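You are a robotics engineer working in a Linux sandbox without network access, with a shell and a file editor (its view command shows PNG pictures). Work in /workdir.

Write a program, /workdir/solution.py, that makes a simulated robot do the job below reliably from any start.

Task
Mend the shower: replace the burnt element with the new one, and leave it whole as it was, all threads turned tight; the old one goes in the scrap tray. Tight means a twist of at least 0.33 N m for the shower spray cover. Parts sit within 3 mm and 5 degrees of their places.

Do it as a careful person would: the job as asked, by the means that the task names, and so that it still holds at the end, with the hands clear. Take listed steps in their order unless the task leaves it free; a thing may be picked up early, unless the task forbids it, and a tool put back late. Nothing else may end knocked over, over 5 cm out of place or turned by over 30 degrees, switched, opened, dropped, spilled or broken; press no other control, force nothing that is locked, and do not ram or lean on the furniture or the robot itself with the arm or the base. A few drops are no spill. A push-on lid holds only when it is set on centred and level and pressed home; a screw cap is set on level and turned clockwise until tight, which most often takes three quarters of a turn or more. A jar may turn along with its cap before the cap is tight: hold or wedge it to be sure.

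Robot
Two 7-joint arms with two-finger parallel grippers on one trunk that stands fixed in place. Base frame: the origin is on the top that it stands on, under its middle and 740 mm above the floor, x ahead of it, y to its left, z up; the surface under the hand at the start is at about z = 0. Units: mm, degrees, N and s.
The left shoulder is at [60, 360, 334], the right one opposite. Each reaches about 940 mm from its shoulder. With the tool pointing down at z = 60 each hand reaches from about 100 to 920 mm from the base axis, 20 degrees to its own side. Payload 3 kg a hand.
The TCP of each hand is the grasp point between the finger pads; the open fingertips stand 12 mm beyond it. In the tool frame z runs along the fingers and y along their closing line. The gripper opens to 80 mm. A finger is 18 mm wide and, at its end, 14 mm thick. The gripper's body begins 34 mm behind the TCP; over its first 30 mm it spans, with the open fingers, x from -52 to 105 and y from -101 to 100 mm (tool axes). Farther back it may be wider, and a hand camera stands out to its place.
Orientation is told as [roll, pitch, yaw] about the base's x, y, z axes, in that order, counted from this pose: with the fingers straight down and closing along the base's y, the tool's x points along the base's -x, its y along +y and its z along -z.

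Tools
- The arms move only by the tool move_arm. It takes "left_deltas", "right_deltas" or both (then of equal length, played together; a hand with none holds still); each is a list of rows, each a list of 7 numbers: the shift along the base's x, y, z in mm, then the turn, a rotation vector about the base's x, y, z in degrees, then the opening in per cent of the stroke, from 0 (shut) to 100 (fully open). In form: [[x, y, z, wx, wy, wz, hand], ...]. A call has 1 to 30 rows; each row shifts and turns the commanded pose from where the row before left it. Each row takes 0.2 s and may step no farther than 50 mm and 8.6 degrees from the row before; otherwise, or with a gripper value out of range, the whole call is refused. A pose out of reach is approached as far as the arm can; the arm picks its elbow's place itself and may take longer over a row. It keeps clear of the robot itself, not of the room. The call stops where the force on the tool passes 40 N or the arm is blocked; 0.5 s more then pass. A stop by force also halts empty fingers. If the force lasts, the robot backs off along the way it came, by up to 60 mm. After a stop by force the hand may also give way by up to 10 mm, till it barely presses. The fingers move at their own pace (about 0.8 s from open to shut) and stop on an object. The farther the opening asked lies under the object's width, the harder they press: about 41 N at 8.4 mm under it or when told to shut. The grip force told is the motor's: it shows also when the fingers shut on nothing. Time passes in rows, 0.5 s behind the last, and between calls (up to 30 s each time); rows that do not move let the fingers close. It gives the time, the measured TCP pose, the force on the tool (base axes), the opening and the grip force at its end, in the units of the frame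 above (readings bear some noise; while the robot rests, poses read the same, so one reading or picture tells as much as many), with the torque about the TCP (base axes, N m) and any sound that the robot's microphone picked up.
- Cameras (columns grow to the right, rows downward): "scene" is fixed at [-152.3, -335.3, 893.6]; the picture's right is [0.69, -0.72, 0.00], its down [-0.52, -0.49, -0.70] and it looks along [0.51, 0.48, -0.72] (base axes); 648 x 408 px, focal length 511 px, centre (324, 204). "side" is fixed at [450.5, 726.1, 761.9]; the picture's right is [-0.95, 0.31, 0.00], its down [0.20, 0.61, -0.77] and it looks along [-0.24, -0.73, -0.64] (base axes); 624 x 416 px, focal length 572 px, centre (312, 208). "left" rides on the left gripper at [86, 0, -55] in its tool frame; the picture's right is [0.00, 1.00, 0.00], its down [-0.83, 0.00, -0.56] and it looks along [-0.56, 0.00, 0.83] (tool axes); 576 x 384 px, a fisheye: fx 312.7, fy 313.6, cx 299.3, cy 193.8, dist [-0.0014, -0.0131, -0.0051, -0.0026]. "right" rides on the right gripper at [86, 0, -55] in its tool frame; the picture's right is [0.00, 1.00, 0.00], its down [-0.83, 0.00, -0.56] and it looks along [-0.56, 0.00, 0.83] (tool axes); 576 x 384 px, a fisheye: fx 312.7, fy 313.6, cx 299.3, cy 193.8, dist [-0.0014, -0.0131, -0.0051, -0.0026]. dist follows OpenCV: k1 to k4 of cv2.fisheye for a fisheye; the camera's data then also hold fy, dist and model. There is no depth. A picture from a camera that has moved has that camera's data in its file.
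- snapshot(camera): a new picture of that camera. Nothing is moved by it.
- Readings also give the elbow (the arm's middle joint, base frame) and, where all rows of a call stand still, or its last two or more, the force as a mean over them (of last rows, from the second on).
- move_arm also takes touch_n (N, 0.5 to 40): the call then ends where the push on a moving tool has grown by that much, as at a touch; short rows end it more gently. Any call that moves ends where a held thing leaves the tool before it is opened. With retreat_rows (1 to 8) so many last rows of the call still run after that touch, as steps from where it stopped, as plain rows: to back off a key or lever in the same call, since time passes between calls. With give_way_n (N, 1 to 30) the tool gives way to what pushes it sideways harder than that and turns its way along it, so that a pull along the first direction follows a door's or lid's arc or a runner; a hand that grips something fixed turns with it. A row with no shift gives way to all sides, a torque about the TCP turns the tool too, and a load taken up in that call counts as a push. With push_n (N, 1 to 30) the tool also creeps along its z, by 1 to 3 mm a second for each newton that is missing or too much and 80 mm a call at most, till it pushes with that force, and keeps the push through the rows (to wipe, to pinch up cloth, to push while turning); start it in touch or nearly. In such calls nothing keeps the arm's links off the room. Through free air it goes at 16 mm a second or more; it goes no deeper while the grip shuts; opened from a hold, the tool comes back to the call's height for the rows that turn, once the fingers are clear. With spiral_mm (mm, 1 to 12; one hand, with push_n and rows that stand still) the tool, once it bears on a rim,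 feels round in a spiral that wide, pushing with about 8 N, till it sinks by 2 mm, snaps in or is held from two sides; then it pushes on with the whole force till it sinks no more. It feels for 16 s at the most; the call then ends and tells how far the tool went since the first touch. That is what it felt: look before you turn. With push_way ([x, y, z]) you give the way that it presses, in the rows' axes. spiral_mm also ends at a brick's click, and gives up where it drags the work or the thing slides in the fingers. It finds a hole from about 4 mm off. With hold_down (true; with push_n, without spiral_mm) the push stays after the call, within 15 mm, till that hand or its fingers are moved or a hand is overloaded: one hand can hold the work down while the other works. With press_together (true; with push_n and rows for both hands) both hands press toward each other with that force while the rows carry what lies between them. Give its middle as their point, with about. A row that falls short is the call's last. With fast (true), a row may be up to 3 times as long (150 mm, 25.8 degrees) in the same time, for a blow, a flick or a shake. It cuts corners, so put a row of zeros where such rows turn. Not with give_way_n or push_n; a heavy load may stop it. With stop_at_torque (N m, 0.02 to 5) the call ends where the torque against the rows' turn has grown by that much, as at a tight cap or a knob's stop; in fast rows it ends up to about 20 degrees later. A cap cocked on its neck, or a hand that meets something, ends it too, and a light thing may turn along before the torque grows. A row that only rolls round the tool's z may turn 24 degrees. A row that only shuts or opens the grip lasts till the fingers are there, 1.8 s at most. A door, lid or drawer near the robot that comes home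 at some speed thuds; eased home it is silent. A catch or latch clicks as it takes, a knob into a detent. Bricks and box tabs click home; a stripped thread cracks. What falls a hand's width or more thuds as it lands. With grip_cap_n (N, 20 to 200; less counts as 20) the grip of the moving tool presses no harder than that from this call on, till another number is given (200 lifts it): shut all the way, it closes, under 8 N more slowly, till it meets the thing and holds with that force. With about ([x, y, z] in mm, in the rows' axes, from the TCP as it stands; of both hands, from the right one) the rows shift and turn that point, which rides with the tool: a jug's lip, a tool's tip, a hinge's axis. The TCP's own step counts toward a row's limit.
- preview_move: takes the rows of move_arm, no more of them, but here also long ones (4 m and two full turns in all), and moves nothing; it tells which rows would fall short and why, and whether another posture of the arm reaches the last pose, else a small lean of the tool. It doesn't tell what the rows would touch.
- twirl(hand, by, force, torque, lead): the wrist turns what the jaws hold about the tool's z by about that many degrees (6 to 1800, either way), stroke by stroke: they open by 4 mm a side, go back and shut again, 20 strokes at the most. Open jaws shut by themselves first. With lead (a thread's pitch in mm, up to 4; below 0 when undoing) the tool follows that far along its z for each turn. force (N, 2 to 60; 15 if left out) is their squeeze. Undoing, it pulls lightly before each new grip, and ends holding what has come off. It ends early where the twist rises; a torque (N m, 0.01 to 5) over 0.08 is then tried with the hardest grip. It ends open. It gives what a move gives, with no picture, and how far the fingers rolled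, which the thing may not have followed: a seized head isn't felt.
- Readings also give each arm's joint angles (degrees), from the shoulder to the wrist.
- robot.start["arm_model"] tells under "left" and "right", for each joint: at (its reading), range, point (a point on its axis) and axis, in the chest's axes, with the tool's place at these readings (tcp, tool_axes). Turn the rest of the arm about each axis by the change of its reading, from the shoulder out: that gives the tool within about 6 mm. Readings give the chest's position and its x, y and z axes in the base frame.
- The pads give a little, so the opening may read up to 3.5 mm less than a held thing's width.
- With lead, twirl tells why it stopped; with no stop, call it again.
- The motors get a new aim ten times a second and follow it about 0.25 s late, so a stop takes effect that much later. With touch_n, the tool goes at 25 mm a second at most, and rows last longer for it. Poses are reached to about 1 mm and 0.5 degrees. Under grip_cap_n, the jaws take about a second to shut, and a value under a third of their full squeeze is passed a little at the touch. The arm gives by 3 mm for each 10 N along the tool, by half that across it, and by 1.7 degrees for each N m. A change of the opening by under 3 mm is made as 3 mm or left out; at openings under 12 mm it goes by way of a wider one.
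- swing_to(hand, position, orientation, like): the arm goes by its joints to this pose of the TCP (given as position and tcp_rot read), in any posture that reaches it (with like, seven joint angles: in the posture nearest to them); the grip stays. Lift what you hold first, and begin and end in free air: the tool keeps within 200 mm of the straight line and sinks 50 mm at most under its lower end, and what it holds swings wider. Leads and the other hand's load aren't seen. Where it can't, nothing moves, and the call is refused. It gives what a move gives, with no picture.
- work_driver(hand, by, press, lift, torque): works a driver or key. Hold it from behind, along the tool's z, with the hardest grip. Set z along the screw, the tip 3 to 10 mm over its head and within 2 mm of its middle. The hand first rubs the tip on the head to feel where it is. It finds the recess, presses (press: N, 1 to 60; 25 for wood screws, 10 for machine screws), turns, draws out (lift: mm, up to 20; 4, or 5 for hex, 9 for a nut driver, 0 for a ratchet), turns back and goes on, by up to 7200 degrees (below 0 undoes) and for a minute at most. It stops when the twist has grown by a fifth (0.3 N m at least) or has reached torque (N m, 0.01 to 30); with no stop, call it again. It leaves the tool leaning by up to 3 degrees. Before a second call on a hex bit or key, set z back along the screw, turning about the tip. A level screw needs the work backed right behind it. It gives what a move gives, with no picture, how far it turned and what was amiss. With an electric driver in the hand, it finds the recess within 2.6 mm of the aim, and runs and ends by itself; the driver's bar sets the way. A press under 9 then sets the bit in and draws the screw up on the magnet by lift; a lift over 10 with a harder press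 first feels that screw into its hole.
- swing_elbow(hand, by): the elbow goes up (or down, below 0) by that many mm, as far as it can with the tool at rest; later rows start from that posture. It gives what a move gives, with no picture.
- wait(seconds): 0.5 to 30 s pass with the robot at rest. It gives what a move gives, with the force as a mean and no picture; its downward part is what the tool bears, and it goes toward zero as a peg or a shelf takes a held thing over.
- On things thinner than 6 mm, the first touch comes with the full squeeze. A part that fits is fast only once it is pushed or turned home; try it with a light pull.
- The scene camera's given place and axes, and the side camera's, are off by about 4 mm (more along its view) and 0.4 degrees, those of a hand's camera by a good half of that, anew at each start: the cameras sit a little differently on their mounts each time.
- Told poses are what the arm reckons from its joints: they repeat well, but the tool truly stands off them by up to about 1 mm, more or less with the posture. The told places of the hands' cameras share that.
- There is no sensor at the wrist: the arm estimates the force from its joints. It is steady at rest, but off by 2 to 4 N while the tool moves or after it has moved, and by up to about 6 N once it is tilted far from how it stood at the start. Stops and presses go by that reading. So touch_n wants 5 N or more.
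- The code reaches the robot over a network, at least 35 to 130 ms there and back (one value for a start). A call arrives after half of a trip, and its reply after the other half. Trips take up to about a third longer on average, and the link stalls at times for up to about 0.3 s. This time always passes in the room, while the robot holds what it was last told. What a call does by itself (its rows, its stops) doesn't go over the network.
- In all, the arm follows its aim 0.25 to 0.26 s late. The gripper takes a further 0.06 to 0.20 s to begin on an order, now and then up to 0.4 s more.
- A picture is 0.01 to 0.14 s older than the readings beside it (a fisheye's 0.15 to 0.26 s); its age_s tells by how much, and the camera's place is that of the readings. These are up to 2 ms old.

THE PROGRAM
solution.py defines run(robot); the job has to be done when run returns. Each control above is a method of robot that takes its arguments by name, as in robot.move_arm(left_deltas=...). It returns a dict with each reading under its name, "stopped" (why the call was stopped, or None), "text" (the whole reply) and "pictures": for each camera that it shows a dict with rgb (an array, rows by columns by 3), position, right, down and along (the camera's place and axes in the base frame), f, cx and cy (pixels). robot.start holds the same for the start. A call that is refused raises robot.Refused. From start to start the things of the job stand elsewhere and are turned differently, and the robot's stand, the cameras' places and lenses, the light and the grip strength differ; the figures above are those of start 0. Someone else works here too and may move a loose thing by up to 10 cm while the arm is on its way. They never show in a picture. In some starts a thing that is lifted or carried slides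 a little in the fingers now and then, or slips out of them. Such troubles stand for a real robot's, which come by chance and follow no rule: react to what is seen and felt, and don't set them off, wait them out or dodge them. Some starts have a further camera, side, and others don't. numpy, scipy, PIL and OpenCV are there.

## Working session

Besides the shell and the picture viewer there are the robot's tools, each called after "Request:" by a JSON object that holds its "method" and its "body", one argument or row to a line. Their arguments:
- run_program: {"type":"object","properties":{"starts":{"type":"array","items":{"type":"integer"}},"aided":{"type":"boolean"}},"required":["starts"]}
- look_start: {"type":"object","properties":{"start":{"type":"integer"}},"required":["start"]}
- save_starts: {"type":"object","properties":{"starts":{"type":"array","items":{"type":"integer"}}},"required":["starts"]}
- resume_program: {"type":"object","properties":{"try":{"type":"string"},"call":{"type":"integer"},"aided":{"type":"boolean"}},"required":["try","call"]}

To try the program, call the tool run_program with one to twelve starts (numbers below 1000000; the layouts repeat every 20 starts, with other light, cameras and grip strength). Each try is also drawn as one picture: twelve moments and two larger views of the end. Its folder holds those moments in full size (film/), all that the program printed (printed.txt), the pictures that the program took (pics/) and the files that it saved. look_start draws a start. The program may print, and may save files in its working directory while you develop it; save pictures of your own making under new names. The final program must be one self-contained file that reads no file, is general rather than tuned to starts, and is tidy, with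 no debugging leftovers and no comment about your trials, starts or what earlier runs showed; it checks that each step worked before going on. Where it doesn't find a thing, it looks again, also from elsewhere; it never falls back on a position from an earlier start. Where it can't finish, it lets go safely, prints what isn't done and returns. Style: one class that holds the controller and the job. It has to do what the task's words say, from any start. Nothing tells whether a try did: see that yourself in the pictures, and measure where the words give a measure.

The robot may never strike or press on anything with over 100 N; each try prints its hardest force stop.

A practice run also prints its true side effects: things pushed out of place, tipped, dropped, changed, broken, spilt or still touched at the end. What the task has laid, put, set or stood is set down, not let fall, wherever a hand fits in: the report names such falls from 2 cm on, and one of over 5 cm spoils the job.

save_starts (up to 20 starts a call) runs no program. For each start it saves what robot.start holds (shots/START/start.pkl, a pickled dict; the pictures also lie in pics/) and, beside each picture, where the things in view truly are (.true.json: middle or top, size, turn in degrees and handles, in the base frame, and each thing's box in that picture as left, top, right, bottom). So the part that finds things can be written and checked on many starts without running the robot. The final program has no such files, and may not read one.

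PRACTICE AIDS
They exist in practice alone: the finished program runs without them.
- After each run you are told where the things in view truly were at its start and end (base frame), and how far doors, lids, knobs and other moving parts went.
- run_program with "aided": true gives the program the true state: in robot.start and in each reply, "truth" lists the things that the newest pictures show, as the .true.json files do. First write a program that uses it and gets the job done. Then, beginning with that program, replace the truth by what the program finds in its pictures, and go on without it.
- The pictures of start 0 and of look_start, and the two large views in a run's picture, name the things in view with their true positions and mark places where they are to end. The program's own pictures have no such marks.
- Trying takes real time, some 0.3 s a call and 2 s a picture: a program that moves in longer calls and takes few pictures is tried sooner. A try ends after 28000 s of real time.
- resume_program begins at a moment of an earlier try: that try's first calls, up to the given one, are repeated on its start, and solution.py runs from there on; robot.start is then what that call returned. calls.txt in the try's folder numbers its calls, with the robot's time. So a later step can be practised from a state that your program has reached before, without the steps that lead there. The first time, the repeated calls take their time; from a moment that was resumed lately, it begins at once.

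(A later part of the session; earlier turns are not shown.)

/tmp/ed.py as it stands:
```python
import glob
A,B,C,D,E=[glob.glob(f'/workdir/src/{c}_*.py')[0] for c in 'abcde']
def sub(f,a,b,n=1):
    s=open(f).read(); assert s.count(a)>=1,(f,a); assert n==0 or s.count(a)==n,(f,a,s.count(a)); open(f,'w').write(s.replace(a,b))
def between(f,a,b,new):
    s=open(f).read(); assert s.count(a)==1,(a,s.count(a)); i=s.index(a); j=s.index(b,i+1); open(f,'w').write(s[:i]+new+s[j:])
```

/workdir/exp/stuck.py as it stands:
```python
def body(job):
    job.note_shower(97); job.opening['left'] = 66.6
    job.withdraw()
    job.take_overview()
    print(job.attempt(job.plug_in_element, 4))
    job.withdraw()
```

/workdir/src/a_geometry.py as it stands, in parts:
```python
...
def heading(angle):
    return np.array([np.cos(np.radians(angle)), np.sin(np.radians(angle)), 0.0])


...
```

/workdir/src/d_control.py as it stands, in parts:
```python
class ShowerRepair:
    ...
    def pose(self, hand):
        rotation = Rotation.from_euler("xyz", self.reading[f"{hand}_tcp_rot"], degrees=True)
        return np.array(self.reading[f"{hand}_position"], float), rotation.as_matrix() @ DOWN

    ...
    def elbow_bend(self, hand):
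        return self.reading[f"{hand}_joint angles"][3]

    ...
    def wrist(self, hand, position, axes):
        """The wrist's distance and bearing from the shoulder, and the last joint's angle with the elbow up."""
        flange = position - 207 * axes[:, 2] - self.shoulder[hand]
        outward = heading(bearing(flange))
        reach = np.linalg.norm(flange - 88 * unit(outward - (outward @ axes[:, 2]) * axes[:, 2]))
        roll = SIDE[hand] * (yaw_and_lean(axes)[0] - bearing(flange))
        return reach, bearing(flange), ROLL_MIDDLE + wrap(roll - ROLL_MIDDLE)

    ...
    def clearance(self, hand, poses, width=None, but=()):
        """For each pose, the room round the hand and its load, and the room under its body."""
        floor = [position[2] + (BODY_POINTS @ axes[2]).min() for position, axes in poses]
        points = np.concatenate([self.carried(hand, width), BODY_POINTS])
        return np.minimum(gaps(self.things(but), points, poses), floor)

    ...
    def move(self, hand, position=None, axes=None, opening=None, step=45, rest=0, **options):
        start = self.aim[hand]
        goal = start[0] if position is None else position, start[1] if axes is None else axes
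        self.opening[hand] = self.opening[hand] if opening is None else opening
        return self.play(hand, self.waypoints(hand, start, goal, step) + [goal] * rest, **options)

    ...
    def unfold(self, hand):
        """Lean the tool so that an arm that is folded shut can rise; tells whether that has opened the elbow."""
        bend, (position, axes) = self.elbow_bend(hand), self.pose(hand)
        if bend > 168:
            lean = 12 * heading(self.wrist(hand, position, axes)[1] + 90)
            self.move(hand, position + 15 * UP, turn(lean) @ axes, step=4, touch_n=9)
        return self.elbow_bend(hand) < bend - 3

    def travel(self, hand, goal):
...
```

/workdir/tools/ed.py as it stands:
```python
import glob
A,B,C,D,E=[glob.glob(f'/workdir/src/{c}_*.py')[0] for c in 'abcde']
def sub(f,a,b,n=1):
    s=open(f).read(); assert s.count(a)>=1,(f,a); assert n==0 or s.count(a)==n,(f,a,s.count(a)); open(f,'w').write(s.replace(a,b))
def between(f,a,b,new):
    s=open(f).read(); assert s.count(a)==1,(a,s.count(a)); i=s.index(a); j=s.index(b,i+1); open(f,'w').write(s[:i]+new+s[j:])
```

```bash
cd /workdir; cat src/d_control.py
```

```text
class ShowerRepair:
    """The controller of both arms, what is known of the table, and the job."""

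    def __init__(self, robot):
        self.robot = robot
        self.reading = robot.start
        chest = np.array(robot.start["chest position"], float)
        self.shoulder = {hand: chest + robot.start["arm_model"][hand]["point"][1] for hand in SIDE}
        self.aim = {hand: self.pose(hand) for hand in SIDE}
        self.opening = dict.fromkeys(SIDE, 80)
        self.load = dict.fromkeys(SIDE)
        self.tint = {}
        self.mount = {hand: np.zeros(6) for hand in SIDE}
        self.solids = {hand: column(self.shoulder[hand] - [15, 0, 0], 100, 400) for hand in SIDE}
        self.solids["trunk"] = column(chest, 50, 900)
        self.overview = []
        self.fitter = self.helper = None
        self.axis = self.top = None
        self.datum = 0
        self.places, self.turned = {}, {}
        self.fumbled = []
        self.retries = 0

    # Readings

    def pose(self, hand):
        rotation = Rotation.from_euler("xyz", self.reading[f"{hand}_tcp_rot"], degrees=True)
        return np.array(self.reading[f"{hand}_position"], float), rotation.as_matrix() @ DOWN

    def yaw(self, hand):
        return yaw_and_lean(self.pose(hand)[1])[0]

    def force(self, hand):
        return np.array(self.reading.get(f"{hand}_mean force", self.reading[f"{hand}_wrist_force"]), float)

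    def width(self, hand):
        return self.reading[f"{hand}_gripper_width"]

    def last_joint(self, hand):
        return self.reading[f"{hand}_joint angles"][6]

    def elbow_bend(self, hand):
        return self.reading[f"{hand}_joint angles"][3]

    def look(self, hand):
        self.move(hand)
        picture = self.robot.snapshot(camera=hand)["pictures"][hand]
        if hand not in self.tint:
            self.tint[hand] = [np.median(tint[60:300, 40:-40]) for tint in tints(picture["rgb"])[1:]]
        view = dict(origin=np.array(picture["position"], float), dist=picture["dist"], hand=hand,
                    axes=np.array([picture[way] for way in ("right", "down", "along")], float),
                    focal=np.array([picture["f"], picture["fy"]]),
                    centre=np.array([picture["cx"], picture["cy"]]) - 0.5,
                    **materials(picture["rgb"], self.tint[hand]))
        view = corrected(view, self.mount[hand])
        view["seen"] = past_the_hand(view, *self.pose(hand), self.width(hand))
        return view

    def unhidden(self, views, but=None):
        """The views less what the tall or pale things of the scene may fill."""
        return [without(view, self.things((but, "plate", "rest", "studs", "tray", *ELEMENTS))) for view in views]

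    # What an arm can reach, and what it would touch

    def wrist(self, hand, position, axes):
        """The wrist's distance and bearing from the shoulder, and the last joint's angle with the elbow up."""
        flange = position - 207 * axes[:, 2] - self.shoulder[hand]
        outward = heading(bearing(flange))
        reach = np.linalg.norm(flange - 88 * unit(outward - (outward @ axes[:, 2]) * axes[:, 2]))
        roll = SIDE[hand] * (yaw_and_lean(axes)[0] - bearing(flange))
        return reach, bearing(flange), ROLL_MIDDLE + wrap(roll - ROLL_MIDDLE)

    def easy_yaw(self, hand, position):
        """The yaw that leaves the last joint in the middle of its range."""
        return bearing(at(position, 0) - self.shoulder[hand]) + SIDE[hand] * ROLL_MIDDLE

    def strain(self, hand, position, axes):
        """Under 1 where the arm takes a pose with its elbow up; the less, the easier."""
        reach, _, roll = self.wrist(hand, position, axes)
        return max((300 - reach) / 65, (reach - 600) / 90, (abs(roll - ROLL_MIDDLE) - 90) / 60, 0)

    def things(self, but=()):
        return [solid for name, solid in self.solids.items() if name not in but]

    def things_round(self, centre, reach):
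        """What stands close to an element; the tray counts as a pit if the element lies in it, else as filled."""
        solids = self.things(but=("tray", *ELEMENTS))
        if tray := self.solids.get("tray"):
            pit = dict(tray, half=tray["half"] + 30, rounding=tray["rounding"] + 30, wall=tray["wall"] + 30)
            solids.append(pit if covers(tray, centre) else dict(tray, wall=np.inf))
        return [solid for solid in solids if distance_to(solid, centre) < reach]

    def carried(self, hand, width=None):
        """Points on the fingers and on their load, in the tool's frame."""
        fingers = finger_points(self.width(hand) if width is None else width)
        return np.concatenate([fingers, self.load[hand]["points"]]) if self.load[hand] else fingers

    def clearance(self, hand, poses, width=None, but=()):
        """For each pose, the room round the hand and its load, and the room under its body."""
        floor = [position[2] + (BODY_POINTS @ axes[2]).min() for position, axes in poses]
        points = np.concatenate([self.carried(hand, width), BODY_POINTS])
        return np.minimum(gaps(self.things(but), points, poses), floor)

    def waypoints(self, hand, start, goal, step=45, inward=0):
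        """Poses from start to goal on an arc round the shoulder, turning the way that the last joint allows."""
        (yaw, lean), (goal_yaw, goal_lean) = yaw_and_lean(start[1]), yaw_and_lean(goal[1])
        spin, shoulder = wrap(goal_yaw - yaw), self.shoulder[hand]
        if abs(spin) > 5:
            (_, way, roll), (_, goal_way, goal_roll) = self.wrist(hand, *start), self.wrist(hand, *goal)
            roll += 360 * round((self.last_joint(hand) - roll) / 360)
            spin += 360 * round((SIDE[hand] * (goal_roll - roll) + wrap(goal_way - way) - spin) / 360)
        first, last = (np.array([apart(p, shoulder), bearing(p - shoulder), p[2]]) for p in (start[0], goal[0]))
        length = np.linalg.norm(abs(last - first) * [1, np.radians(max(first[0], last[0])), 1] + [np.pi * inward, 0, 0])
        count = max(1, int(np.ceil(max(length / step, (abs(spin) + np.linalg.norm(goal_lean - lean)) / 8))))
        poses = []
        for share in np.linspace(0, 1, count + 1):
            radius, angle, height = first + share * (last - first) - [inward * np.sin(np.pi * share), 0, 0]
            poses.append((at(shoulder + radius * heading(angle), height),
                          attitude(yaw + share * spin, lean + share * (goal_lean - lean))))
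        return poses

    def rows(self, hand, poses):
        opening = float(self.opening[hand]) / 0.8
        return [[*(p1 - p0).tolist(), *Rotation.from_matrix(r1 @ r0.T).as_rotvec(degrees=True).tolist(), opening]
                for (p0, r0), (p1, r1) in zip(poses, poses[1:])]

    def route(self, hand, goal):
        """The poses between a straight rise and a straight fall to goal; a load goes round tall things if it can."""
        detours = [self.arc(hand, goal, inward) for inward in (50, 100, 150) if self.load[hand]]
        easy = [poses for poses in detours if max(self.strain(hand, *pose) for pose in poses) < 0.8]
        return min([self.arc(hand, goal, 0), *easy], key=lambda poses: max(p[2] for p, _ in poses) + 4 * len(poses))

    def arc(self, hand, goal, inward):
        """An arc to goal, drawn in by this much half way, that leads over all things but no higher."""
        start = self.pose(hand)
        positions, axes = zip(*self.waypoints(hand, start, goal, STRIDE, inward))
        lowest = LOOSE_TOP + self.carried(hand)[:, 2].max() if apart(start[0], goal[0]) > 30 else 0
        heights = np.maximum(np.array(positions)[:, 2], lowest)
        for _ in range(22):
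            poses = [(at(position, height), turned) for position, height, turned in zip(positions, heights, axes)]
            tight = self.clearance(hand, poses, but=(*SIDE, "trunk")) < 14
            if not tight.any():
                break
            heights += 15 * tight
        needed = np.where(heights > np.array(positions)[:, 2], heights, 0)
        heights = np.maximum(heights, ndimage.maximum_filter1d(needed, 3))
        heights = np.minimum(np.maximum.accumulate(heights), np.maximum.accumulate(heights[::-1])[::-1])
        index = np.arange(len(heights))
        heights = (heights - STRIDE * np.abs(index[:, None] - index)).max(1)
        return [(at(position, height), turned) for position, height, turned in zip(positions, heights, axes)]

    def in_reach(self, hand, goal, *further):
        across = self.route(hand, goal)
        across = [across[i] for i in np.linspace(0, len(across) - 1, min(len(across), 22)).round().astype(int)]
        rows = self.rows(hand, [self.pose(hand), *across, goal, *further])
        try:
            return "every row is in reach" in self.robot.preview_move(**{f"{hand}_deltas": rows})["text"]
        except self.robot.Refused:
            return False

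    # Moving

    def play(self, hand, poses, **options):
        """Take the aim through these poses; tells whether the move ran to its end."""
        for first in range(0, len(poses) - 1, 30):
            stretch = poses[first:first + 31]
            self.reading = self.robot.move_arm(**{f"{hand}_deltas": self.rows(hand, stretch)}, **options)
            ended = not self.reading["stopped"] and "out of reach" not in self.reading["text"]
            self.aim[hand] = stretch[-1] if ended else self.pose(hand)
            self.check_loads()
            if not ended:
                return False
        return True

    def move(self, hand, position=None, axes=None, opening=None, step=45, rest=0, **options):
        start = self.aim[hand]
        goal = start[0] if position is None else position, start[1] if axes is None else axes
        self.opening[hand] = self.opening[hand] if opening is None else opening
        return self.play(hand, self.waypoints(hand, start, goal, step) + [goal] * rest, **options)

    def shift(self, hand, by, **options):
        return self.move(hand, self.aim[hand][0] + by, **options)

    def back_off(self, hand, by, **options):
        return self.shift(hand, -by * self.aim[hand][1][:, 2], **options)

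    def roll(self, hand, by, rise=0, **options):
        """Turn the tool about the vertical; gives how far it turned."""
        (position, axes), before = self.aim[hand], self.last_joint(hand)
        shares = np.linspace(0, 1, int(abs(by) / 22) + 2)
        poses = [(position + share * rise * UP, turn(share * by * UP) @ axes) for share in shares]
        return by if self.play(hand, poses, **options) else SIDE[hand] * (self.last_joint(hand) - before)

    def settle(self, hand, tip=(0, 0, 0)):
        """In free air, take out what a point of the tool stands off its aim."""
        goal = self.aim[hand]
        for _ in range(3):
            position, axes = self.pose(hand)
            miss = goal[0] - position + (goal[1] - axes) @ tip
            if np.linalg.norm(miss * [1, 1, 0.5]) < 0.5:
                break
            self.shift(hand, 0.7 * miss)
        self.aim[hand] = goal

    def raise_elbow(self, hand):
        """Swing the elbow back over the line from shoulder to wrist, from which it strays as the arm moves."""
        aside = heading(self.wrist(hand, *self.pose(hand))[1] + 90)
        if abs((self.reading[f"{hand}_elbow"] - self.shoulder[hand]) @ aside) > 60:
            self.reading = self.robot.swing_elbow(hand=hand, by=400)
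            self.check_loads()

    def unfold(self, hand):
        """Lean the tool so that an arm that is folded shut can rise; tells whether that has opened the elbow."""
        bend, (position, axes) = self.elbow_bend(hand), self.pose(hand)
        if bend > 168:
            lean = 12 * heading(self.wrist(hand, position, axes)[1] + 90)
            self.move(hand, position + 15 * UP, turn(lean) @ axes, step=4, touch_n=9)
        return self.elbow_bend(hand) < bend - 3

    def travel(self, hand, goal):
        self.raise_elbow(hand)
        start, across = self.pose(hand), self.route(hand, goal)
        self.aim[hand] = start
        stretches = [across[first:first + 15] for first in range(0, len(across) - 1, 14)]
        for leg in (self.waypoints(hand, start, across[0]), *stretches, self.waypoints(hand, across[-1], goal)):
            if np.allclose(leg[0][0], leg[-1][0], atol=0.3) and np.allclose(leg[0][1], leg[-1][1], atol=0.004):
                continue
            if not self.play(hand, leg):
                raise RuntimeError(f"the {hand} hand was stopped on its way")
            self.raise_elbow(hand)
        self.aim[hand] = goal

    def go_to_first(self, hand, goals, needed=True):
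        """Travel to the first of these poses that is in reach; gives that pose."""
        self.raise_elbow(hand)
        for goal in goals[:30]:
            if self.in_reach(hand, goal):
                self.travel(hand, goal)
                return goal
        if self.unfold(hand):
            return self.go_to_first(hand, goals, needed)
        if needed:
            raise RuntimeError(f"the {hand} hand can't get where it is needed")
        return None

    def stand_by(self, hand):
        """Wait high up on the hand's own side; a hand that is hemmed in by the other arm edges away first."""
        place, position = self.shoulder[hand] + [370, SIDE[hand] * 230, 60], self.pose(hand)[0]
        poses = [(place + rise * UP, attitude(SIDE[hand] * yaw)) for yaw in (-10, 50, -70) for rise in (0, -120)]
        if apart(place, position) > 20 and not self.go_to_first(hand, poses, needed=False):
            self.shift(hand, 40 * heading(bearing(position - self.shoulder[OTHER[hand]])), touch_n=9)
            self.go_to_first(hand, poses)

    def views_of(self, hand, target, distance, slant=0, yaws=None):
        """A view of target from about that far and that many degrees off the vertical, facing one of these ways.

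        It comes in a list, which is empty if the hand can't get there. The other hand makes way.
        """
        self.stand_by(OTHER[hand])
        yaws = [self.yaw(hand)] if yaws is None else yaws
        poses, costs = [], []
        for farther, turned, off in itertools.product((1, 1.15, 1.35, 1.6, 2), range(-180, 180, 20), (12, 22, 0)):
            yaw, pitch = yaws[0] + turned, CAMERA_SLANT - slant - off
            axes = attitude(yaw, pitch * heading(yaw + 90))
            position = target + farther * distance * slanted(yaw + 180, 90 - slant) - axes @ CAMERA
            strain = self.strain(hand, position, axes)
            if strain < 1:
                poses.append((position, axes))
                costs.append(2 * farther + np.abs(wrap(yaw - np.array(yaws))).min() / 60 + abs(off - 12) / 25 + strain)
        clear = self.clearance(hand, poses) > 18 if poses else []
        there = self.go_to_first(hand, [poses[i] for i in np.argsort(costs) if clear[i]], needed=False)
        return [self.look(hand)] if there else []

    # Gripping and pressing

    def grip(self, hand, width, strength, slack=3.5):
        """Shut the jaws; tells whether they hold something of this width."""
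        self.move(hand, opening=0, rest=2, grip_cap_n=strength)
        return abs(self.width(hand) - width) < slack

    def note_load(self, hand, name, centre, axis):
        """Note how a part lies in the tool's frame, and the yaw at which it would be turned as at the start."""
        part = PARTS[name]
        if "rings" in part:
            points = cylinder(centre, axis, footprint(part), part["height"])
        else:
            points = element_points(centre, axis)
        self.solids.pop(name, None)
        self.load[hand] = dict(name=name, centre=centre, axis=axis, points=points, width=self.width(hand),
                               yaw=self.yaw(hand) - self.turned.get(name, 0))

    def let_go(self, hand, opening):
        """Open the jaws, by a little first so that they take nothing along."""
        if load := self.load[hand]:
            self.turned[load["name"]] = self.yaw(hand) - load["yaw"]
        self.load[hand] = None
        for width in (self.width(hand) + 5, opening):
            self.move(hand, opening=min(width, opening, 80), rest=1)

    def check_loads(self):
        for hand, load in self.load.items():
            if load and abs(self.width(hand) - load["width"]) > 4:
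                self.load[hand] = None
                self.places[load["name"]] = self.pose(hand)[0][:2]
                if apart(self.pose(hand)[0], self.axis) < 100:
                    self.note_shower(180, sure=False)
                raise RuntimeError(f"the {load['name']} slipped out of the {hand} hand")

    def approach(self, hand, position, step=4):
        """Go on slowly, ready to stop at a touch; tells whether the way was free."""
        return any(self.move(hand, position, step=step, touch_n=9) for _ in range(2))

    def press(self, hand, lowest, limit):
        """Go down in small steps, yielding sideways, to this push or to a snap; gives the push and if it snapped."""
        self.move(hand, rest=2)
        idle, push = self.force(hand), np.zeros(3)
        while push[2] < limit and self.pose(hand)[0][2] > lowest and self.aim[hand][0][2] > lowest - 15:
            ended = self.shift(hand, at(0.15 * push[:2] * (push[2] > 3), -1.5), rest=2)
            push = self.force(hand) - idle
            snapped = "snap" in str(self.reading.get("heard"))
            if snapped or not ended:
                return limit, snapped
        return push[2], False

    def relax(self, hand):
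        """Take the push off by aiming at where the hand is."""
        self.move(hand, self.pose(hand)[0])

    def touch_down(self, hand, *heights):
        """Lower the tool to a light touch that is expected at one of these heights; gives its height, or None."""
        for height in heights:
            if self.aim[hand][0][2] > height + 4:
                self.approach(hand, at(self.aim[hand][0], height + 3), step=3)
            if self.press(hand, height - 6, 4.5)[0] >= 4.5:
                touched = self.pose(hand)[0][2]
                self.relax(hand)
                return touched
        return None

    def set_down(self, hand, poses, opening):
        """At the first of these poses that is in reach, lower the load till it touches, and let go."""
        load = self.load[hand]
        above, axes = self.go_to_first(hand, [(position + 25 * UP, axes) for position, axes in poses])
        height = above[2] - 25
        touched = self.touch_down(hand, height, height - 8)
        place = self.pose(hand)[0] + axes @ load["centre"]
        if touched is None or touched > height + 15:
            self.solids[f"obstacle {len(self.solids)}"] = column(place, 30, 30)
            raise RuntimeError(f"the {load['name']} did not meet the place meant for it")
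        self.let_go(hand, opening)
        self.note_place(load["name"], place)
        self.back_off(hand, 30, step=10)
```

```bash
cd /workdir; sed -n 1,330p src/e_job.py
```

```text
    # Getting to know the table

    def survey(self):
        """Look down with both hands till the shower is found; the arm farther from it becomes the fitter."""
        for x, y, z in ((220, 175, 440), (330, 260, 500), (200, 300, 480)):
            for hand in sorted(SIDE, key=lambda hand: SIDE[hand] * self.pose(hand)[0][1]):
                axes = attitude(0, (0, 28, 0))
                self.opening[hand] = 0
                self.travel(hand, (np.array([x, SIDE[hand] * y, z]) - axes @ CAMERA, axes))
            self.overview += [self.look(hand) for hand in SIDE]
            self.axis = find_shower(self.overview)
            if self.axis is not None:
                break
        else:
            raise RuntimeError("the shower was not found")
        self.helper, self.fitter = sorted(SIDE, key=lambda h: apart(self.axis, self.shoulder[h]) - 20 * SIDE[h])
        self.note_shower(PARTS["cover"]["top"], sure=False)

    def note_shower(self, top, sure=True):
        """Note how high the shower stands; a height that isn't sure is felt before it is relied on."""
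        self.top = top if sure else None
        shoulder = top - 17 if top > PARTS["cover"]["top"] - 5 else RIM_TOP
        self.solids.update(body=column(self.axis, 51, shoulder), stack=column(self.axis, 30, top))

    def note_surroundings(self):
        if leaflet := find_leaflet(self.overview):
            self.solids["leaflet"] = leaflet
        self.solids.update(find_cradle(self.overview, self.axis))
        views = self.unhidden(self.overview)
        self.note_tray(views)
        if rest := find_board(views, "wood", (25, 50), BOARD_TOP, [self.solids["plate"]]):
            self.solids.update(rest=block(*rest, (25, 50), BOARD_TOP), studs=block(*rest, (9, 42), BOARD_TOP + 7))
        for place in loose_things(views, "pale", 13, 14, count=1):
            self.note_place("new element", place)

    def note_tray(self, views):
        if tray := find_board(views, "red", (50, 60), 28):
            self.places["tray"], self.solids["tray"] = tray[0], block(*tray, (50, 60), 30, rounding=10, wall=4)
        return tray is not None

    def note_place(self, name, place):
        part = PARTS[name]
        self.places[name] = place[:2]
        self.solids[name] = column(place, footprint(part), part["height"] if "rings" in part else 30)

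    def calibrate(self, hand):
        """See the cover's holes from several sides: gives the camera's true mount and the shower's axis."""
        top = at(self.axis, PARTS["cover"]["top"])
        sightings = [(view, spray_holes(view, top)) for view in self.overview if view["hand"] == hand]
        close = 0
        for turned in (-110, 0, 110, 55, -55, -140, 140):
            yaw = self.easy_yaw(hand, top) + SIDE[hand] * turned
            for view in self.views_of(hand, top, 135, slant=30, yaws=[yaw]):
                sightings.append((view, spray_holes(view, top)))
                close += sightings[-1][1] is not None
            if close >= 3:
                error, axis, worst = fit_mount([pair for pair in sightings if pair[1] is not None], top[2])
                if worst < 6:
                    break
        else:
            raise RuntimeError("the cover's holes could not be measured")
        self.mount[hand], self.axis = self.mount[hand] + error, axis
        self.overview = [corrected(view, error) if view["hand"] == hand else view for view in self.overview]
        self.note_shower(top[2], sure=False)

    def prepare(self):
        self.survey()
        self.note_surroundings()
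        for hand in (self.helper, self.fitter):
            self.calibrate(hand)
        self.note_surroundings()
        excess = self.shower_top() - PARTS["cover"]["top"]
        if abs(excess) > 3:
            raise RuntimeError("the cover was not felt where it was seen")
        self.datum += excess
        self.note_shower(PARTS["cover"]["top"])

    # Finding loose things again, for they may have been moved

    def search_views(self, hand, name):
        """Views from over where a thing was last known to be, then from over the rest of the table."""
        near = [(at(self.places[name], 0), distance) for distance in (240, 330)] if name in self.places else []
        wide = [(at(self.axis + offset, 0), 400) for offset in ((-40, -170), (-40, 170), (130, -300), (130, 300))]
        for target, distance in near + wide:
            yield from self.unhidden(self.views_of(hand, target, distance), name)

    def guesses(self, hand, name, radius, height):
        if name in self.places:
            yield self.places[name]
        for view in self.search_views(hand, name):
            yield from loose_things([view], PARTS[name]["look"], radius, height)

    def locate_part(self, name):
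        """Where a round part stands on the table."""
        hand, part = self.fitter, PARTS[name]
        for guess in self.guesses(hand, name, part["rings"][-2][1], 0.7 * part["height"]):
            for view in self.unhidden(self.views_of(hand, at(guess, part["height"]), 150, slant=20), name):
                place = find_standing(view, part, guess)
                if place is not None:
                    self.note_place(name, place)
                    if name == "chamber" and not wears_seal(view, place):
                        raise RuntimeError("the seal is not on the chamber")
                    return place
        raise RuntimeError(f"the {name} was not found standing")

    def lying_at(self, place):
        """The middle of an element that lies at this place in plan, on whatever is there."""
        floors = [floor for name, floor in (("plate", BOARD_TOP), ("rest", BOARD_TOP), ("tray", TRAY_FLOOR))
                  if name in self.solids and covers(self.solids[name], at(place, 0), 8)]
        return at(place, max(floors, default=0) + ELEMENT_RADIUS)

    def locate_element(self, hand, name):
        """The middle of an element's body and the way its pins point, seen from above and from the side."""
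        look, boards = PARTS[name]["look"], [self.solids[board] for board in ("plate", "rest") if board in self.solids]
        for guess in self.guesses(hand, name, 13, 14):
            views = self.unhidden(self.views_of(hand, self.lying_at(guess), 200))
            if found := views and find_lying(views, look, self.lying_at(guess), boards, reach=100):
                if "tray" in self.places and apart(found[0], self.places["tray"]) < 180:
                    self.locate_tray(hand)
                sides = [bearing(found[1]) + 90, bearing(found[1]) - 90]
                views += self.unhidden(self.views_of(hand, found[0], 170, slant=25, yaws=sides))
                if (found := find_lying(views, look, self.lying_at(found[0]), boards)) and found[2] > 0.3:
                    self.note_place(name, found[0])
                    return found[:2]
        raise RuntimeError(f"the {name} was not found")

    def locate_tray(self, hand):
        """Find the scrap tray; gives the view that shows it."""
        for view in self.search_views(hand, "tray"):
            if self.note_tray([view]):
                return view
        raise RuntimeError("the scrap tray was not found")

    def free_places(self, near, size, *hands):
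        """Places that are bare to this radius and within reach of these hands; roomy ones close to near come first."""
        grid = plan_grid(*WORK_AREA, 10)
        bare = ring_mean(in_any(self.overview, "table", raised(grid, 0)), 10, 0, size)[::2, ::2] > 0.93
        places = raised(grid[::2, ::2][bare], 1)
        places = places[(places[:, 0] > 100) & (abs(places[:, 1]) < 560)]
        wanted = {"new element": 185, "left": 230, "right": 230}
        crowding = [wanted.get(name, 135) - distance_to(solid, places) for name, solid in self.solids.items()]
        unhandy = np.max([abs(np.linalg.norm(places[:, :2] - self.shoulder[hand][:2], axis=1) - 540) - 130
                          for hand in hands], 0)
        costs = np.linalg.norm(places - at(near, 1), axis=1) + 4 * np.max(crowding, 0).clip(0) + 12 * unhandy.clip(0)
        return [places[i] for i in np.argsort(costs) if unhandy[i] < 70]

    # Working on the shower

    def grip_height(self, name, on_table=False):
        part = PARTS[name]
        return (part["height"] if on_table else part["top"] + self.datum) - part["depth"]

    def hold_from_above(self, name):
        """Shut the fitter's jaws on the top of a part."""
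        hand, part = self.fitter, PARTS[name]
        if not self.grip(hand, part["width"], part["grip"]):
            raise RuntimeError(f"the {name} was not gripped")
        length = part["height"] if "rings" in part else ELEMENT_BODY
        self.note_load(hand, name, (length / 2 - part["depth"]) * UP, UP)

    def over_shower(self, height, yaw=None, tip=UP):
        """Bring the fitter's tool onto the shower's axis, leant so that this point of it is on the axis too."""
        hand = self.fitter
        middle = self.easy_yaw(hand, self.axis)
        yaw = middle if yaw is None else middle + np.clip(wrap(yaw - middle), -ROLL_SPAN, ROLL_SPAN)
        self.travel(hand, (at(self.axis, height), attitude(yaw) @ turn(np.degrees(np.cross(unit(tip), UP)))))

    def feel_top(self, push=0):
        """Feel with the shut fingertips how high the shower stands, and press on it with this force."""
        hand, tool_over_top = self.fitter, FINGERTIP + self.datum
        expected = self.solids["stack"]["top"] + tool_over_top
        self.over_shower(expected + 16, self.yaw(hand))
        self.move(hand, opening=0, grip_cap_n=20)
        touched = self.touch_down(hand, expected, SOCKET_TOP + tool_over_top)
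        if touched is None:
            raise RuntimeError("the shower was not felt")
        if push:
            self.press(hand, touched - 5, push)
            touched = self.pose(hand)[0][2]
        self.move(hand, at(self.axis, touched + 16))
        self.note_shower(touched - tool_over_top)

    def shower_top(self):
        if self.top is None:
            self.feel_top()
        return self.top

    def excess(self, name):
        """How far a part in the shower stands over its right height; None if it isn't in the shower."""
        part = PARTS[name]
        return self.shower_top() - part["top"] if self.shower_top() > (part["top"] + part["below"]) / 2 else None

    def reach_round(self, name, yaw=None):
        """Bring the open jaws down round the part on top of the shower."""
        hand, height = self.fitter, self.grip_height(name) + self.excess(name)
        self.opening[hand] = min(80, PARTS[name]["width"] + 26)
        self.over_shower(height + 26, yaw)
        self.note_shower(self.top, sure=False)
        if not self.approach(hand, at(self.axis, height)):
            raise RuntimeError(f"something is in the way of the {name}")
        self.settle(hand)

    def lift_off(self, name):
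        """Grip the part that the jaws are round and draw it straight up, clear of what stays in the shower."""
        hand, part = self.fitter, PARTS[name]
        self.hold_from_above(name)
        clear = at(self.axis, part["below"] + self.grip_height(name, on_table=True) + 16)
        if not any(self.move(hand, clear, step=6) for _ in range(3)):
            self.let_go(hand, 80)
            raise RuntimeError(f"the {name} does not come off")
        self.note_shower(part["below"])

    def lower_in(self, name, tip, offset=(0, 0)):
        """Lower the held part till it touches; gives how far it then stands over its seat."""
        hand, seat = self.fitter, self.grip_height(name) + PARTS[name].get("thread", 0)
        if self.approach(hand, at(self.axis + offset, seat + 11), step=5):
            self.settle(hand, tip)
        touched = self.touch_down(hand, seat + 1)
        if touched is None:
            raise RuntimeError(f"the {name} met nothing in the shower")
        return touched - seat

    def press_home(self, name):
        """Push the held part into its snap fit; tells whether it was heard to snap."""
        _, snapped = self.press(self.fitter, self.grip_height(name) - 6, PARTS[name]["push"])
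        self.relax(self.fitter)
        return snapped

    def leave_in_shower(self, name, excess):
        part = PARTS[name]
        self.note_shower(part["top"] + part.get("thread", 0) + excess, sure=False)
        self.let_go(self.fitter, part["width"] + 26)

    def sits(self, name, snapped=False):
        """Whether a part is in its place. If its snap wasn't heard, it is pressed with the fingertips first."""
        part, excess = PARTS[name], self.excess(name)
        if excess is not None and excess < 3.5 and "push" in part and not snapped:
            self.feel_top(part["push"])
            excess = self.excess(name)
        return excess is not None and excess < part.get("thread", 0) + 2

    # The round parts

    def park(self, name):
        """Stand the held part on a free place of the table."""
        hand, height = self.fitter, self.grip_height(name, on_table=True)
        places = self.free_places(self.shoulder[hand] + [430, SIDE[hand] * 120, 0], 80, hand)
        poses = [(at(place, height), attitude(self.easy_yaw(hand, place))) for place in places]
        self.set_down(hand, list(itertools.compress(poses, self.clearance(hand, poses, 80) > 15)), 80)

    def take_off(self, name):
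        if self.excess(name) is not None:
            if "thread" in PARTS[name]:
                self.unscrew_cover()
            else:
                self.reach_round(name)
            self.lift_off(name)
            self.park(name)
        self.locate_part(name)

    def part_grips(self, name, place):
        """Two grips of a standing part, crosswise if there is room; the second suits its way back to the shower."""
        hand, options = self.fitter, []
        best = self.easy_yaw(hand, self.axis) + self.turned.get(name, 0)
        for turned, across in itertools.product(range(-180, 180, 15), (90, -90, 55, -55, 0)):
            poses = [(place, attitude(best + turned + across)), (place, attitude(best + turned))]
            strain = max(self.strain(hand, *pose) for pose in poses)
            if strain < 1.5:
                room = self.clearance(hand, poses, 80, but=[name]).min()
                options.append((abs(turned) / 40 + (90 - abs(across)) / 8 + 2 * max(0, 10 - room) + strain, poses))
        for _, (first, second) in sorted(options, key=lambda option: option[0])[:12]:
            if self.in_reach(hand, (place + 28 * UP, first[1]), first):
                return first, second
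        raise RuntimeError(f"the {name} is out of reach")

    def pick_part(self, name):
        """Take a part from the table; the jaws first close loosely on it at right angles, to centre it."""
        hand, part = self.fitter, PARTS[name]
        self.opening[hand] = 80
        place = at(self.locate_part(name), self.grip_height(name, on_table=True))
        first, second = self.part_grips(name, place)
        self.travel(hand, (place + 28 * UP, first[1]))
        self.solids.pop(name)
        for pose in (first, second):
            self.travel(hand, (self.aim[hand][0], pose[1]))
            if not self.approach(hand, place):
                raise RuntimeError(f"something is in the way of the {name}")
            self.settle(hand)
            seen = find_standing(self.look(hand), part, place, least=0.12)
            if seen is None or apart(seen, place) > 5:
                raise RuntimeError(f"the {name} is no longer where it was seen")
            if pose is first:
                self.move(hand, opening=part["width"] + 1.2, rest=2, grip_cap_n=20)
                self.let_go(hand, 80)
                self.back_off(hand, 6)
        self.hold_from_above(name)

    def put_back(self, name):
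        hand, part, snapped = self.fitter, PARTS[name], False
        length = self.grip_height(name, on_table=True)
        for _ in range(5):
            if self.sits(name, snapped):
                return
            if self.excess(name) is None:
                self.pick_part(name)
                self.over_shower(part["below"] + length + 10, self.load[hand]["yaw"])
            else:
                off_middle = wrap(self.yaw(hand) - self.easy_yaw(hand, self.axis))
                self.reach_round(name, self.yaw(hand) - np.copysign(90, off_middle))
                self.hold_from_above(name)
            excess = self.lower_in(name, length * UP)
            snapped = "push" in part and excess < 4 and self.press_home(name)
            self.leave_in_shower(name, 0 if snapped else excess)
        raise RuntimeError(f"the {name} does not go into its place")

    # The cover's thread

    def roll_room(self, way):
        """How far the fitter's wrist can turn anticlockwise (1) or clockwise (-1)."""
        return SIDE[self.fitter] * (ROLL_MIDDLE - self.last_joint(self.fitter)) + way * ROLL_SPAN

    def wind_back(self, way, rise):
        """Open the jaws and set them for a stroke round the cover, which stands this far up its thread."""
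        hand = self.fitter
        position = at(self.axis, self.grip_height("cover") + np.clip(rise, 0, PARTS["cover"]["thread"]))
        self.let_go(hand, 76)
        self.aim[hand] = self.pose(hand)
        self.move(hand, position, attitude(self.yaw(hand)), grip_cap_n=200)
        self.roll(hand, self.roll_room(-way))
```

```bash
cd /workdir; sed -n 331,720p src/e_job.py
```

```text
        self.settle(hand)

    def stroke(self, way, rise, strength, most=np.inf):
        """Turn the cover up (1) or down (-1) its thread, by this many mm at the most; gives its new rise."""
        hand = self.fitter
        self.wind_back(way, rise)
        if not self.grip(hand, PARTS["cover"]["width"], strength):
            raise RuntimeError("the cover was not gripped")
        by = way * min(abs(self.roll_room(way)), 360 * most / PITCH)
        guard = dict(stop_at_torque=0.9) if way < 0 else {}
        return rise + PITCH * self.roll(hand, by, PITCH * by / 360, **guard) / 360

    def unscrew_cover(self):
        """Turn the cover till it follows a light pull."""
        hand, part, rise = self.fitter, PARTS["cover"], self.excess("cover")
        self.reach_round("cover")
        self.note_shower(part["top"] + part["thread"], sure=False)
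        for _ in range(9):
            rise = self.stroke(1, rise, part["grip"] + 3 * self.retries)
            if rise > part["thread"] - 0.6:
                height = self.pose(hand)[0][2]
                self.shift(hand, 5 * UP, rest=1)
                if self.pose(hand)[0][2] > height + 3:
                    return
                self.relax(hand)
        raise RuntimeError("the cover does not come off its thread")

    def tighten(self, rise):
        """Turn the cover on till its twist has been felt; tells whether it was."""
        hand = self.fitter
        for _ in range(3):
            self.wind_back(-1, rise)
            self.reading = self.robot.twirl(hand=hand, by=540, force=25, lead=PITCH, torque=TIGHT)
            self.aim[hand], rise = self.pose(hand), 0
            if any(words in str(self.reading["stopped"]) for words in ("torque asked for", "too hard")):
                return True
        return False

    def screw_on_cover(self):
        hand, part = self.fitter, PARTS["cover"]
        self.put_back("cover")
        rise = self.excess("cover")
        self.reach_round("cover")
        for _ in range(6):
            if rise > 1.8:
                rise = self.stroke(-1, rise, 25, most=rise - 1.3)
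        tight = self.tighten(rise)
        self.let_go(hand, 80)
        self.note_shower(part["top"] + 1, sure=False)
        home = self.shower_top() < part["top"] + 1.3
        if not home and self.retries < 2:
            self.unscrew_cover()
            self.lift_off("cover")
        if not (tight and home):
            raise RuntimeError("the cover is not screwed home")

    # Elements that lie on the table

    def rate_grip(self, hand, solids, centre, axis, way):
        """One way to grip a lying element, with the room that it leaves and what it costs."""
        spin, roll, pitch, aside, depth, margin = way
        normal = unit(UP - axis[2] * axis)
        square = np.column_stack([axis, np.cross(-normal, axis), -normal])
        axes = square @ Rotation.from_euler("XYZ", (roll, -pitch, spin), degrees=True).as_matrix()
        sine = min(1, abs(axis @ axes[:, 1]))
        cosine, endways = np.sqrt(1 - sine ** 2), sine > 0.75
        half = PINS_OUT * sine + 9 * cosine if endways else (ELEMENT_RADIUS + 9 * sine) / cosine
        skew = 1.5 * cosine if endways else sine
        offset = PIN_LENGTH / 2 * axis + aside / 3 * square[:, 1] if endways else aside * axis
        position = centre + offset - depth * axes[:, 2]
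        fingers = np.concatenate([finger_points(2 * (half + margin)), finger_points(2 * half)])
        poses = [(position - back * axes[:, 2], axes) for back in (0, 12, 25)]
        tips, floor = gaps(solids, fingers, poses).min(), position[2] + (fingers @ axes[2]).min()
        room = min(gaps(solids, BODY_POINTS, poses).min(), position[2] + (BODY_POINTS @ axes[2]).min())
        strain = self.strain(hand, position, axes)
        fumbles = sum(np.linalg.norm(position - tried) < 12 and np.trace(axes.T @ turned) > 2.8
                      for tried, turned in self.fumbled)
        off_middle = 6 + (aside / 14) ** 2 if endways else (aside / 8) ** 2
        awkward = np.hypot(roll, pitch) / 8 + off_middle + (depth - margin) / 4 + 4 * strain ** 2
        cramped = lack(tips, 5) + 3 * lack(tips, 3) + 0.4 * lack(room, 16) + 3 * lack(room, 7) + 5 * lack(floor, 2)
        deeper = np.clip(depth - 8, 0, 3)  # a shallow grip is tried deeper than is sure to be free
        return dict(pose=(position + deeper * axes[:, 2], axes), depth=depth - deeper,
                    opening=2 * (half + margin), endways=endways,
                    cost=awkward + cramped + 1.6 * max(0, depth - 9) + 25 * skew ** 2 + 150 * skew ** 4 + 5 * fumbles,
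                    room=min(tips + 5, floor + 8, room), strain=strain)

    def element_grips(self, hand, centre, axis, for_passing):
        """Grips of a lying element, the best first; for passing, its pins point toward the hand's camera."""
        rate = functools.partial(self.rate_grip, hand, self.things_round(centre, 300), centre, axis)

        def cost(way):
            return rate(way)["cost"]

        if for_passing:
            ways = itertools.product([0], range(-30, 31, 10), (0, 15), [10.5], (4.5, 6.5), (9.5, 5))
        else:
            leans = range(-40, 41, 20)
            limits = (-360, 360), (-55, 55), (-45, 45), (-14, 14), (4.5, SHALLOWEST - 1), (4, 9.5)
            ways = [min(itertools.product([square + off], leans, leans, (-10, 0, 10), (8, 14), [5]), key=cost)
                    for square in (0, 90, 180, -90) for off in (-15, 0, 15)]
            for steps in ((10, 10, 10, 4, -2, 2), (-4, -4, -4, -2, -1, 1)):
                ways = [refine(cost, way, steps, limits) for way in ways]
        room, strain = (9, 1) if for_passing else (3, 1.5)
        return [grip for grip in sorted(map(rate, ways), key=lambda grip: grip["cost"])
                if grip["room"] > room and grip["strain"] < strain]

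    def pins_in_place(self, hand, centre, axis):
        """Whether the hand's camera shows the pins of an element that is taken to lie so, pointing toward it."""
        view, across = self.look(hand), self.pose(hand)[1][:, 1]
        axes = np.column_stack([across, np.cross(axis, across), axis])
        found = find_pins(view, centre + PINS_OUT * axis, axes)
        return found is not None and np.linalg.norm(found[0]) < 4.5

    def pick_element(self, hand, name, centre, axis, for_passing):
        """Pick up a lying element; tells whether there was a grip for it."""
        for grip in self.element_grips(hand, centre, axis, for_passing)[:20]:
            position, axes = grip["pose"]
            above = position - 28 * axes[:, 2], axes
            if self.in_reach(hand, above, grip["pose"], above, (above[0] + 60 * UP, axes)):
                break
        else:
            return False
        self.opening[hand] = grip["opening"]
        self.fumbled.append(grip["pose"])
        self.travel(hand, above)
        self.settle(hand)
        if self.approach(hand, position):
            self.settle(hand)
        elif for_passing or grip["depth"] + (position - self.pose(hand)[0]) @ axes[:, 2] > SHALLOWEST + 1:
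            raise RuntimeError(f"something is in the way of the {name}")
        position, (width, slack) = self.aim[hand][0], (44, 6) if grip["endways"] else (20, 3.5)
        if for_passing and not self.pins_in_place(hand, centre, axis) or not self.grip(hand, width, 30, slack):
            raise RuntimeError(f"the {name} is no longer where it was seen")
        centre, axis = axes.T @ (centre - position), axes.T @ axis
        if not grip["endways"]:
            centre, axis = centre * [1, 0, 1], unit(axis * [1, 0, 1])
        self.note_load(hand, name, centre, axis)
        self.back_off(hand, 28, step=8)
        self.fumbled.clear()
        return True

    def lay_down(self, hand, places, floor=0):
        """Lay the held element on one of these places, as level as may be; a new one, ready to be picked up."""
        load, points = self.load[hand], self.carried(hand)
        opening, poses, regrips, costs = load["width"] + 20, [], [], []
        for (rank, place), yaw, pitch in itertools.product(enumerate(places), range(0, 360, 20), range(-39, 40, 13)):
            axes = attitude(yaw, pitch * heading(yaw + 90))
            axis = axes @ load["axis"]
            poses.append((at(place - axes @ load["centre"], floor - (points @ axes[2]).min()), axes))
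            regrips.append((at(place + 10 * axis, 16), attitude(bearing(axis) + 180)))
            costs.append(rank / 10 + 3 * self.strain(hand, *poses[-1]) ** 2 + 16 * abs(axis[2]) + abs(pitch) / 100)
        room = self.clearance(hand, poses, opening)
        costs = costs + lack(room, 20) / 2 + 3 * lack(room, 8)
        if load["name"] == "new element":
            room = gaps(self.things(), BODY_POINTS, regrips)
            strains = np.array([self.strain(self.helper, *pose) for pose in regrips])
            costs += 20 * strains ** 2 + lack(room, 60) / 10 + lack(room, 30)
        self.set_down(hand, [poses[i] for i in np.argsort(costs)], opening)

    def put_down(self, hand):
        """Put what the hand holds where it can stay."""
        name = self.load[hand]["name"]
        if "rings" in PARTS[name]:
            self.park(name)
        elif name == "burnt element":
            self.locate_tray(hand)
            self.lay_down(hand, [at(self.places["tray"], 0)], TRAY_FLOOR)
        else:
            self.lay_down(hand, self.free_places(self.pose(hand)[0], 50, hand, self.helper)[:72:3])

    def pick_anyhow(self, name, lying, preferred):
        """Have the preferred hand pick up an element, or the other if its grip is far better; gives that hand."""
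        costs = {hand: min([np.inf] + [grip["cost"] for grip in self.element_grips(hand, *lying, False)])
                 for hand in SIDE}
        for hand in sorted(SIDE, key=lambda hand: costs[hand] - 5 * (hand == preferred)):
            if self.pick_element(hand, name, *self.locate_element(hand, name), False):
                return hand
        raise RuntimeError(f"there is no grip for the {name} where it lies")

    def pick_for_passing(self, name):
        """Have the helper pick up an element; one that lies awkwardly is laid elsewhere first."""
        for _ in range(3):
            lying = self.locate_element(self.helper, name)
            if self.pick_element(self.helper, name, *lying, True):
                return
            self.put_down(self.pick_anyhow(name, lying, self.helper))
        raise RuntimeError(f"the {name} could not be laid ready for passing")

    # The burnt element

    def scrapped(self):
        """Whether something as large as an element is seen in the red tray."""
        view = self.locate_tray(self.fitter)
        grid = raised(plan_grid(self.places["tray"], (80, 80), 2), TRAY_FLOOR + ELEMENT_RADIUS)
        other = sample(view, "seen", grid) * (1 - sample(view, "red", grid))
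        return ring_mean(other, 2, 0, 8)[covers(self.solids["tray"], grid, 10)].max() > 0.7

    def scrap_old_element(self):
        name = "burnt element"
        if self.excess(name) is not None:
            self.reach_round(name)
            self.lift_off(name)
            self.put_down(self.fitter)
        elif self.retries > 3 and self.scrapped():
            return
        else:
            self.put_down(self.pick_anyhow(name, self.locate_element(self.fitter, name), self.fitter))
        if not self.scrapped():
            raise RuntimeError("the burnt element is not in the tray")

    # The new element

    def socket_yaw(self):
        """The direction of the line through the empty socket's two holes."""
        hand, socket = self.fitter, at(self.axis, SOCKET_TOP)
        for turned in (0, 80, -80):
            for view in self.views_of(hand, socket, 130, slant=20, yaws=[self.easy_yaw(hand, socket) + turned]):
                found = find_pair(view, -view["light"], socket, np.eye(3), 4)
                if found and np.linalg.norm(found[0]) < 2.5:
                    return found[1]
        raise RuntimeError("the socket's holes were not found")

    def pass_element(self):
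        """The fitter takes the new element from the helper by its head, crosswise to the helper's jaws."""
        helper, fitter, load = self.helper, self.fitter, self.load[self.helper]
        taking = attitude(0, (SIDE[helper] * 80, 0, 0))
        pins, jaws, tool_y = taking[:, 2], SIDE[helper] * heading(0), heading(90)
        giving = np.column_stack([pins, jaws, np.cross(pins, jaws)])
        giving = giving @ np.column_stack([load["axis"], tool_y, np.cross(load["axis"], tool_y)]).T
        to_head, options = (ELEMENT["depth"] - ELEMENT_BODY / 2) * pins, []
        for x, aside, z in itertools.product((420, 380, 340), (140, 80, 20), (220, 260, 300)):
            centre = np.array([x, SIDE[helper] * aside, z], float)
            pose = centre - giving @ load["centre"], giving
            rolled = [(centre + to_head, taking @ turn(roll * UP)) for roll in range(0, 360, 45)]
            if min(self.clearance(helper, [pose]).min(), self.clearance(fitter, rolled).min()) > 30:
                folded = max(0, 390 - self.wrist(fitter, *rolled[0])[0])
                options.append((z + 2 * folded + 2 * max(0, 140 - apart(centre, self.axis)), pose))
        position, _ = self.go_to_first(helper, [pose for _, pose in sorted(options, key=lambda option: option[0])])
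        centre = position + giving @ load["centre"]
        self.settle(helper)
        self.opening[fitter] = 44
        self.travel(fitter, (centre + to_head - 90 * pins, taking))
        self.move(fitter, centre + to_head - 30 * pins)
        if not self.pins_in_place(helper, centre, pins):
            raise RuntimeError("the new element has slid in the fingers")
        if not self.approach(fitter, centre + to_head):
            raise RuntimeError("the new element could not be passed over")
        self.settle(fitter)
        self.hold_from_above("new element")
        self.let_go(helper, 80)
        self.back_off(helper, 30)
        self.shift(helper, 20 * pins)

    def measure_pins(self):
        """Roll the element before the helper's camera: gives its pins' middle and direction in the fitter's frame."""
        fitter, (position, start) = self.fitter, self.aim[self.fitter]
        middle = (self.load[fitter]["centre"][2] + PINS_OUT) * UP
        rows, places, directions = [], [], []
        for roll in (0, 80, -80, -40, 40):
            if len(places) < 3:
                self.move(fitter, position, start @ turn(SIDE[fitter] * roll * UP))
                view = self.look(self.helper)
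                tool, axes = self.pose(fitter)
                if found := find_pins(view, tool + axes @ middle, axes):
                    rows.append(np.hstack([np.eye(2), (axes.T @ start)[:2, :2]]))
                    places.append(found[0])
                    directions.append(found[1])
        if not places:
            raise RuntimeError("the new element's pins were not seen")
        offset = np.linalg.lstsq(np.vstack(rows), np.concatenate(places), rcond=None)[0][:2]
        return middle + at(offset, 0), directions[0] + wrap(np.array(directions) - directions[0], 180).mean()

    def plug_in_element(self):
        hand, name = self.fitter, "new element"
        if self.sits(name):
            return
        if self.excess(name) is not None:
            self.reach_round(name)
            self.lift_off(name)
            self.put_down(hand)
        holes = self.socket_yaw()
        self.pick_for_passing(name)
        self.pass_element()
        tip, direction = self.measure_pins()
        self.back_off(self.helper, 60)
        self.stand_by(self.helper)
        middle = self.easy_yaw(hand, self.axis)
        self.over_shower(self.grip_height(name) + 22, middle + wrap(holes + direction - middle, 180), tip)
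        for offset in [(0, 0), *(1.6 * heading(angle)[:2] for angle in range(0, 360, 60)), (0, 0)]:
            excess = self.lower_in(name, tip, offset)
            if excess < 4.3:
                break
        snapped = self.press_home(name)
        if snapped or excess < 4.3:
            self.leave_in_shower(name, 0)
        if self.load[hand] or not self.sits(name, snapped):
            raise RuntimeError("the new element did not go into its socket")

    # The job

    def withdraw(self):
        """Take both hands clear, putting down what they hold."""
        for hand in sorted(SIDE, key=lambda hand: self.load[hand] is not None):
            if not self.load[hand]:
                self.let_go(hand, self.width(hand) + 22)
            if np.linalg.norm(self.pose(hand)[0] - self.pose(OTHER[hand])[0]) < 150:
                self.back_off(hand, 110, step=12)
            elif self.pose(hand)[0][2] < 170:
                self.back_off(hand, 28, step=12)
            if self.load[hand]:
                self.put_down(hand)
            self.stand_by(hand)

    def let_down(self):
        """The last resort: set each load down right where it is."""
        for hand in SIDE:
            if self.load[hand]:
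                self.touch_down(hand, self.carried(hand)[:, 2].max())
                self.let_go(hand, 80)
                self.back_off(hand, 70, step=12)

    def attempt(self, step, tries):
        """Do a step, starting afresh from empty hands after a setback; tells whether it got done."""
        for self.retries in range(tries):
            try:
                if self.retries:
                    self.withdraw()
                step()
                return True
            except (RuntimeError, ValueError, self.robot.Refused) as setback:
                print(f"Setback: {setback}")
        return False

    def mend(self):
        steps = {
            "find the shower": self.prepare,
            "take off the cover": lambda: self.take_off("cover"),
            "take off the strainer": lambda: self.take_off("strainer"),
            "take off the chamber with its seal": lambda: self.take_off("chamber"),
            "lay the burnt element in the scrap tray": self.scrap_old_element,
            "plug in the new element": self.plug_in_element,
            "put back the chamber with its seal": lambda: self.put_back("chamber"),
            "put back the strainer": lambda: self.put_back("strainer"),
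            "screw on the cover": self.screw_on_cover,
        }
        undone = list(itertools.dropwhile(lambda what: self.attempt(steps[what], 9), steps))
        if not self.attempt(self.withdraw, 3):
            self.attempt(self.let_down, 1)
            undone.append("take the hands clear")
        print(f"Not done: {'; '.join(undone)}." if undone else "The shower is mended.")


def run(robot):
    ShowerRepair(robot).mend()
```

```bash
cd /workdir; python3 - <<'EOF'
exec(open('/workdir/tools/ed.py').read())
between(D, '    def unfold(self, hand):', '    def travel(self', '''    def unfold(self, hand):
        """Move an arm that is folded shut away from its shoulder; tells whether that has opened the elbow."""
        bend, (position, axes) = self.elbow_bend(hand), self.pose(hand)
        if bend > 168:
            outward = self.wrist(hand, position, axes)[1]
            poses = [(position + 30 * heading(outward + aside), axes) for aside in (0, 30, -30, 60, -60)]
            self.move(hand, *poses[np.argmax(self.clearance(hand, poses).clip(max=20))], step=6, touch_n=9)
        return self.elbow_bend(hand) < bend - 2

''')
EOF
grep -n "def unfold" -A 12 src/d_control.py; python3 tools/resume.py 038 127 215 exp/stuck.py
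```

```text
214:    def unfold(self, hand):
215-        """Move an arm that is folded shut away from its shoulder; tells whether that has opened the elbow."""
216-        bend, (position, axes) = self.elbow_bend(hand), self.pose(hand)
217-        if bend > 168:
218-            outward = self.wrist(hand, position, axes)[1]
219-            poses = [(position + 30 * heading(outward + aside), axes) for aside in (0, 30, -30, 60, -60)]
220-            self.move(hand, *poses[np.argmax(self.clearance(hand, poses).clip(max=20))], step=6, touch_n=9)
221-        return self.elbow_bend(hand) < bend - 2
222-
223-    def travel(self, hand, goal):
224-        self.raise_elbow(hand)
225-        start, across = self.pose(hand), self.route(hand, goal)
226-        self.aim[hand] = start
1675 solution.py
right 0.5 ['left', 'right', 'trunk', 'body', 'stack', 'leaflet', 'plate', 'cheeks', 'pipe', 'wires', 'left wire', 'right wires', 'tray', 'rest', 'studs', 'new element', 'cover', 'strainer', 'chamber', 'burnt element']
```

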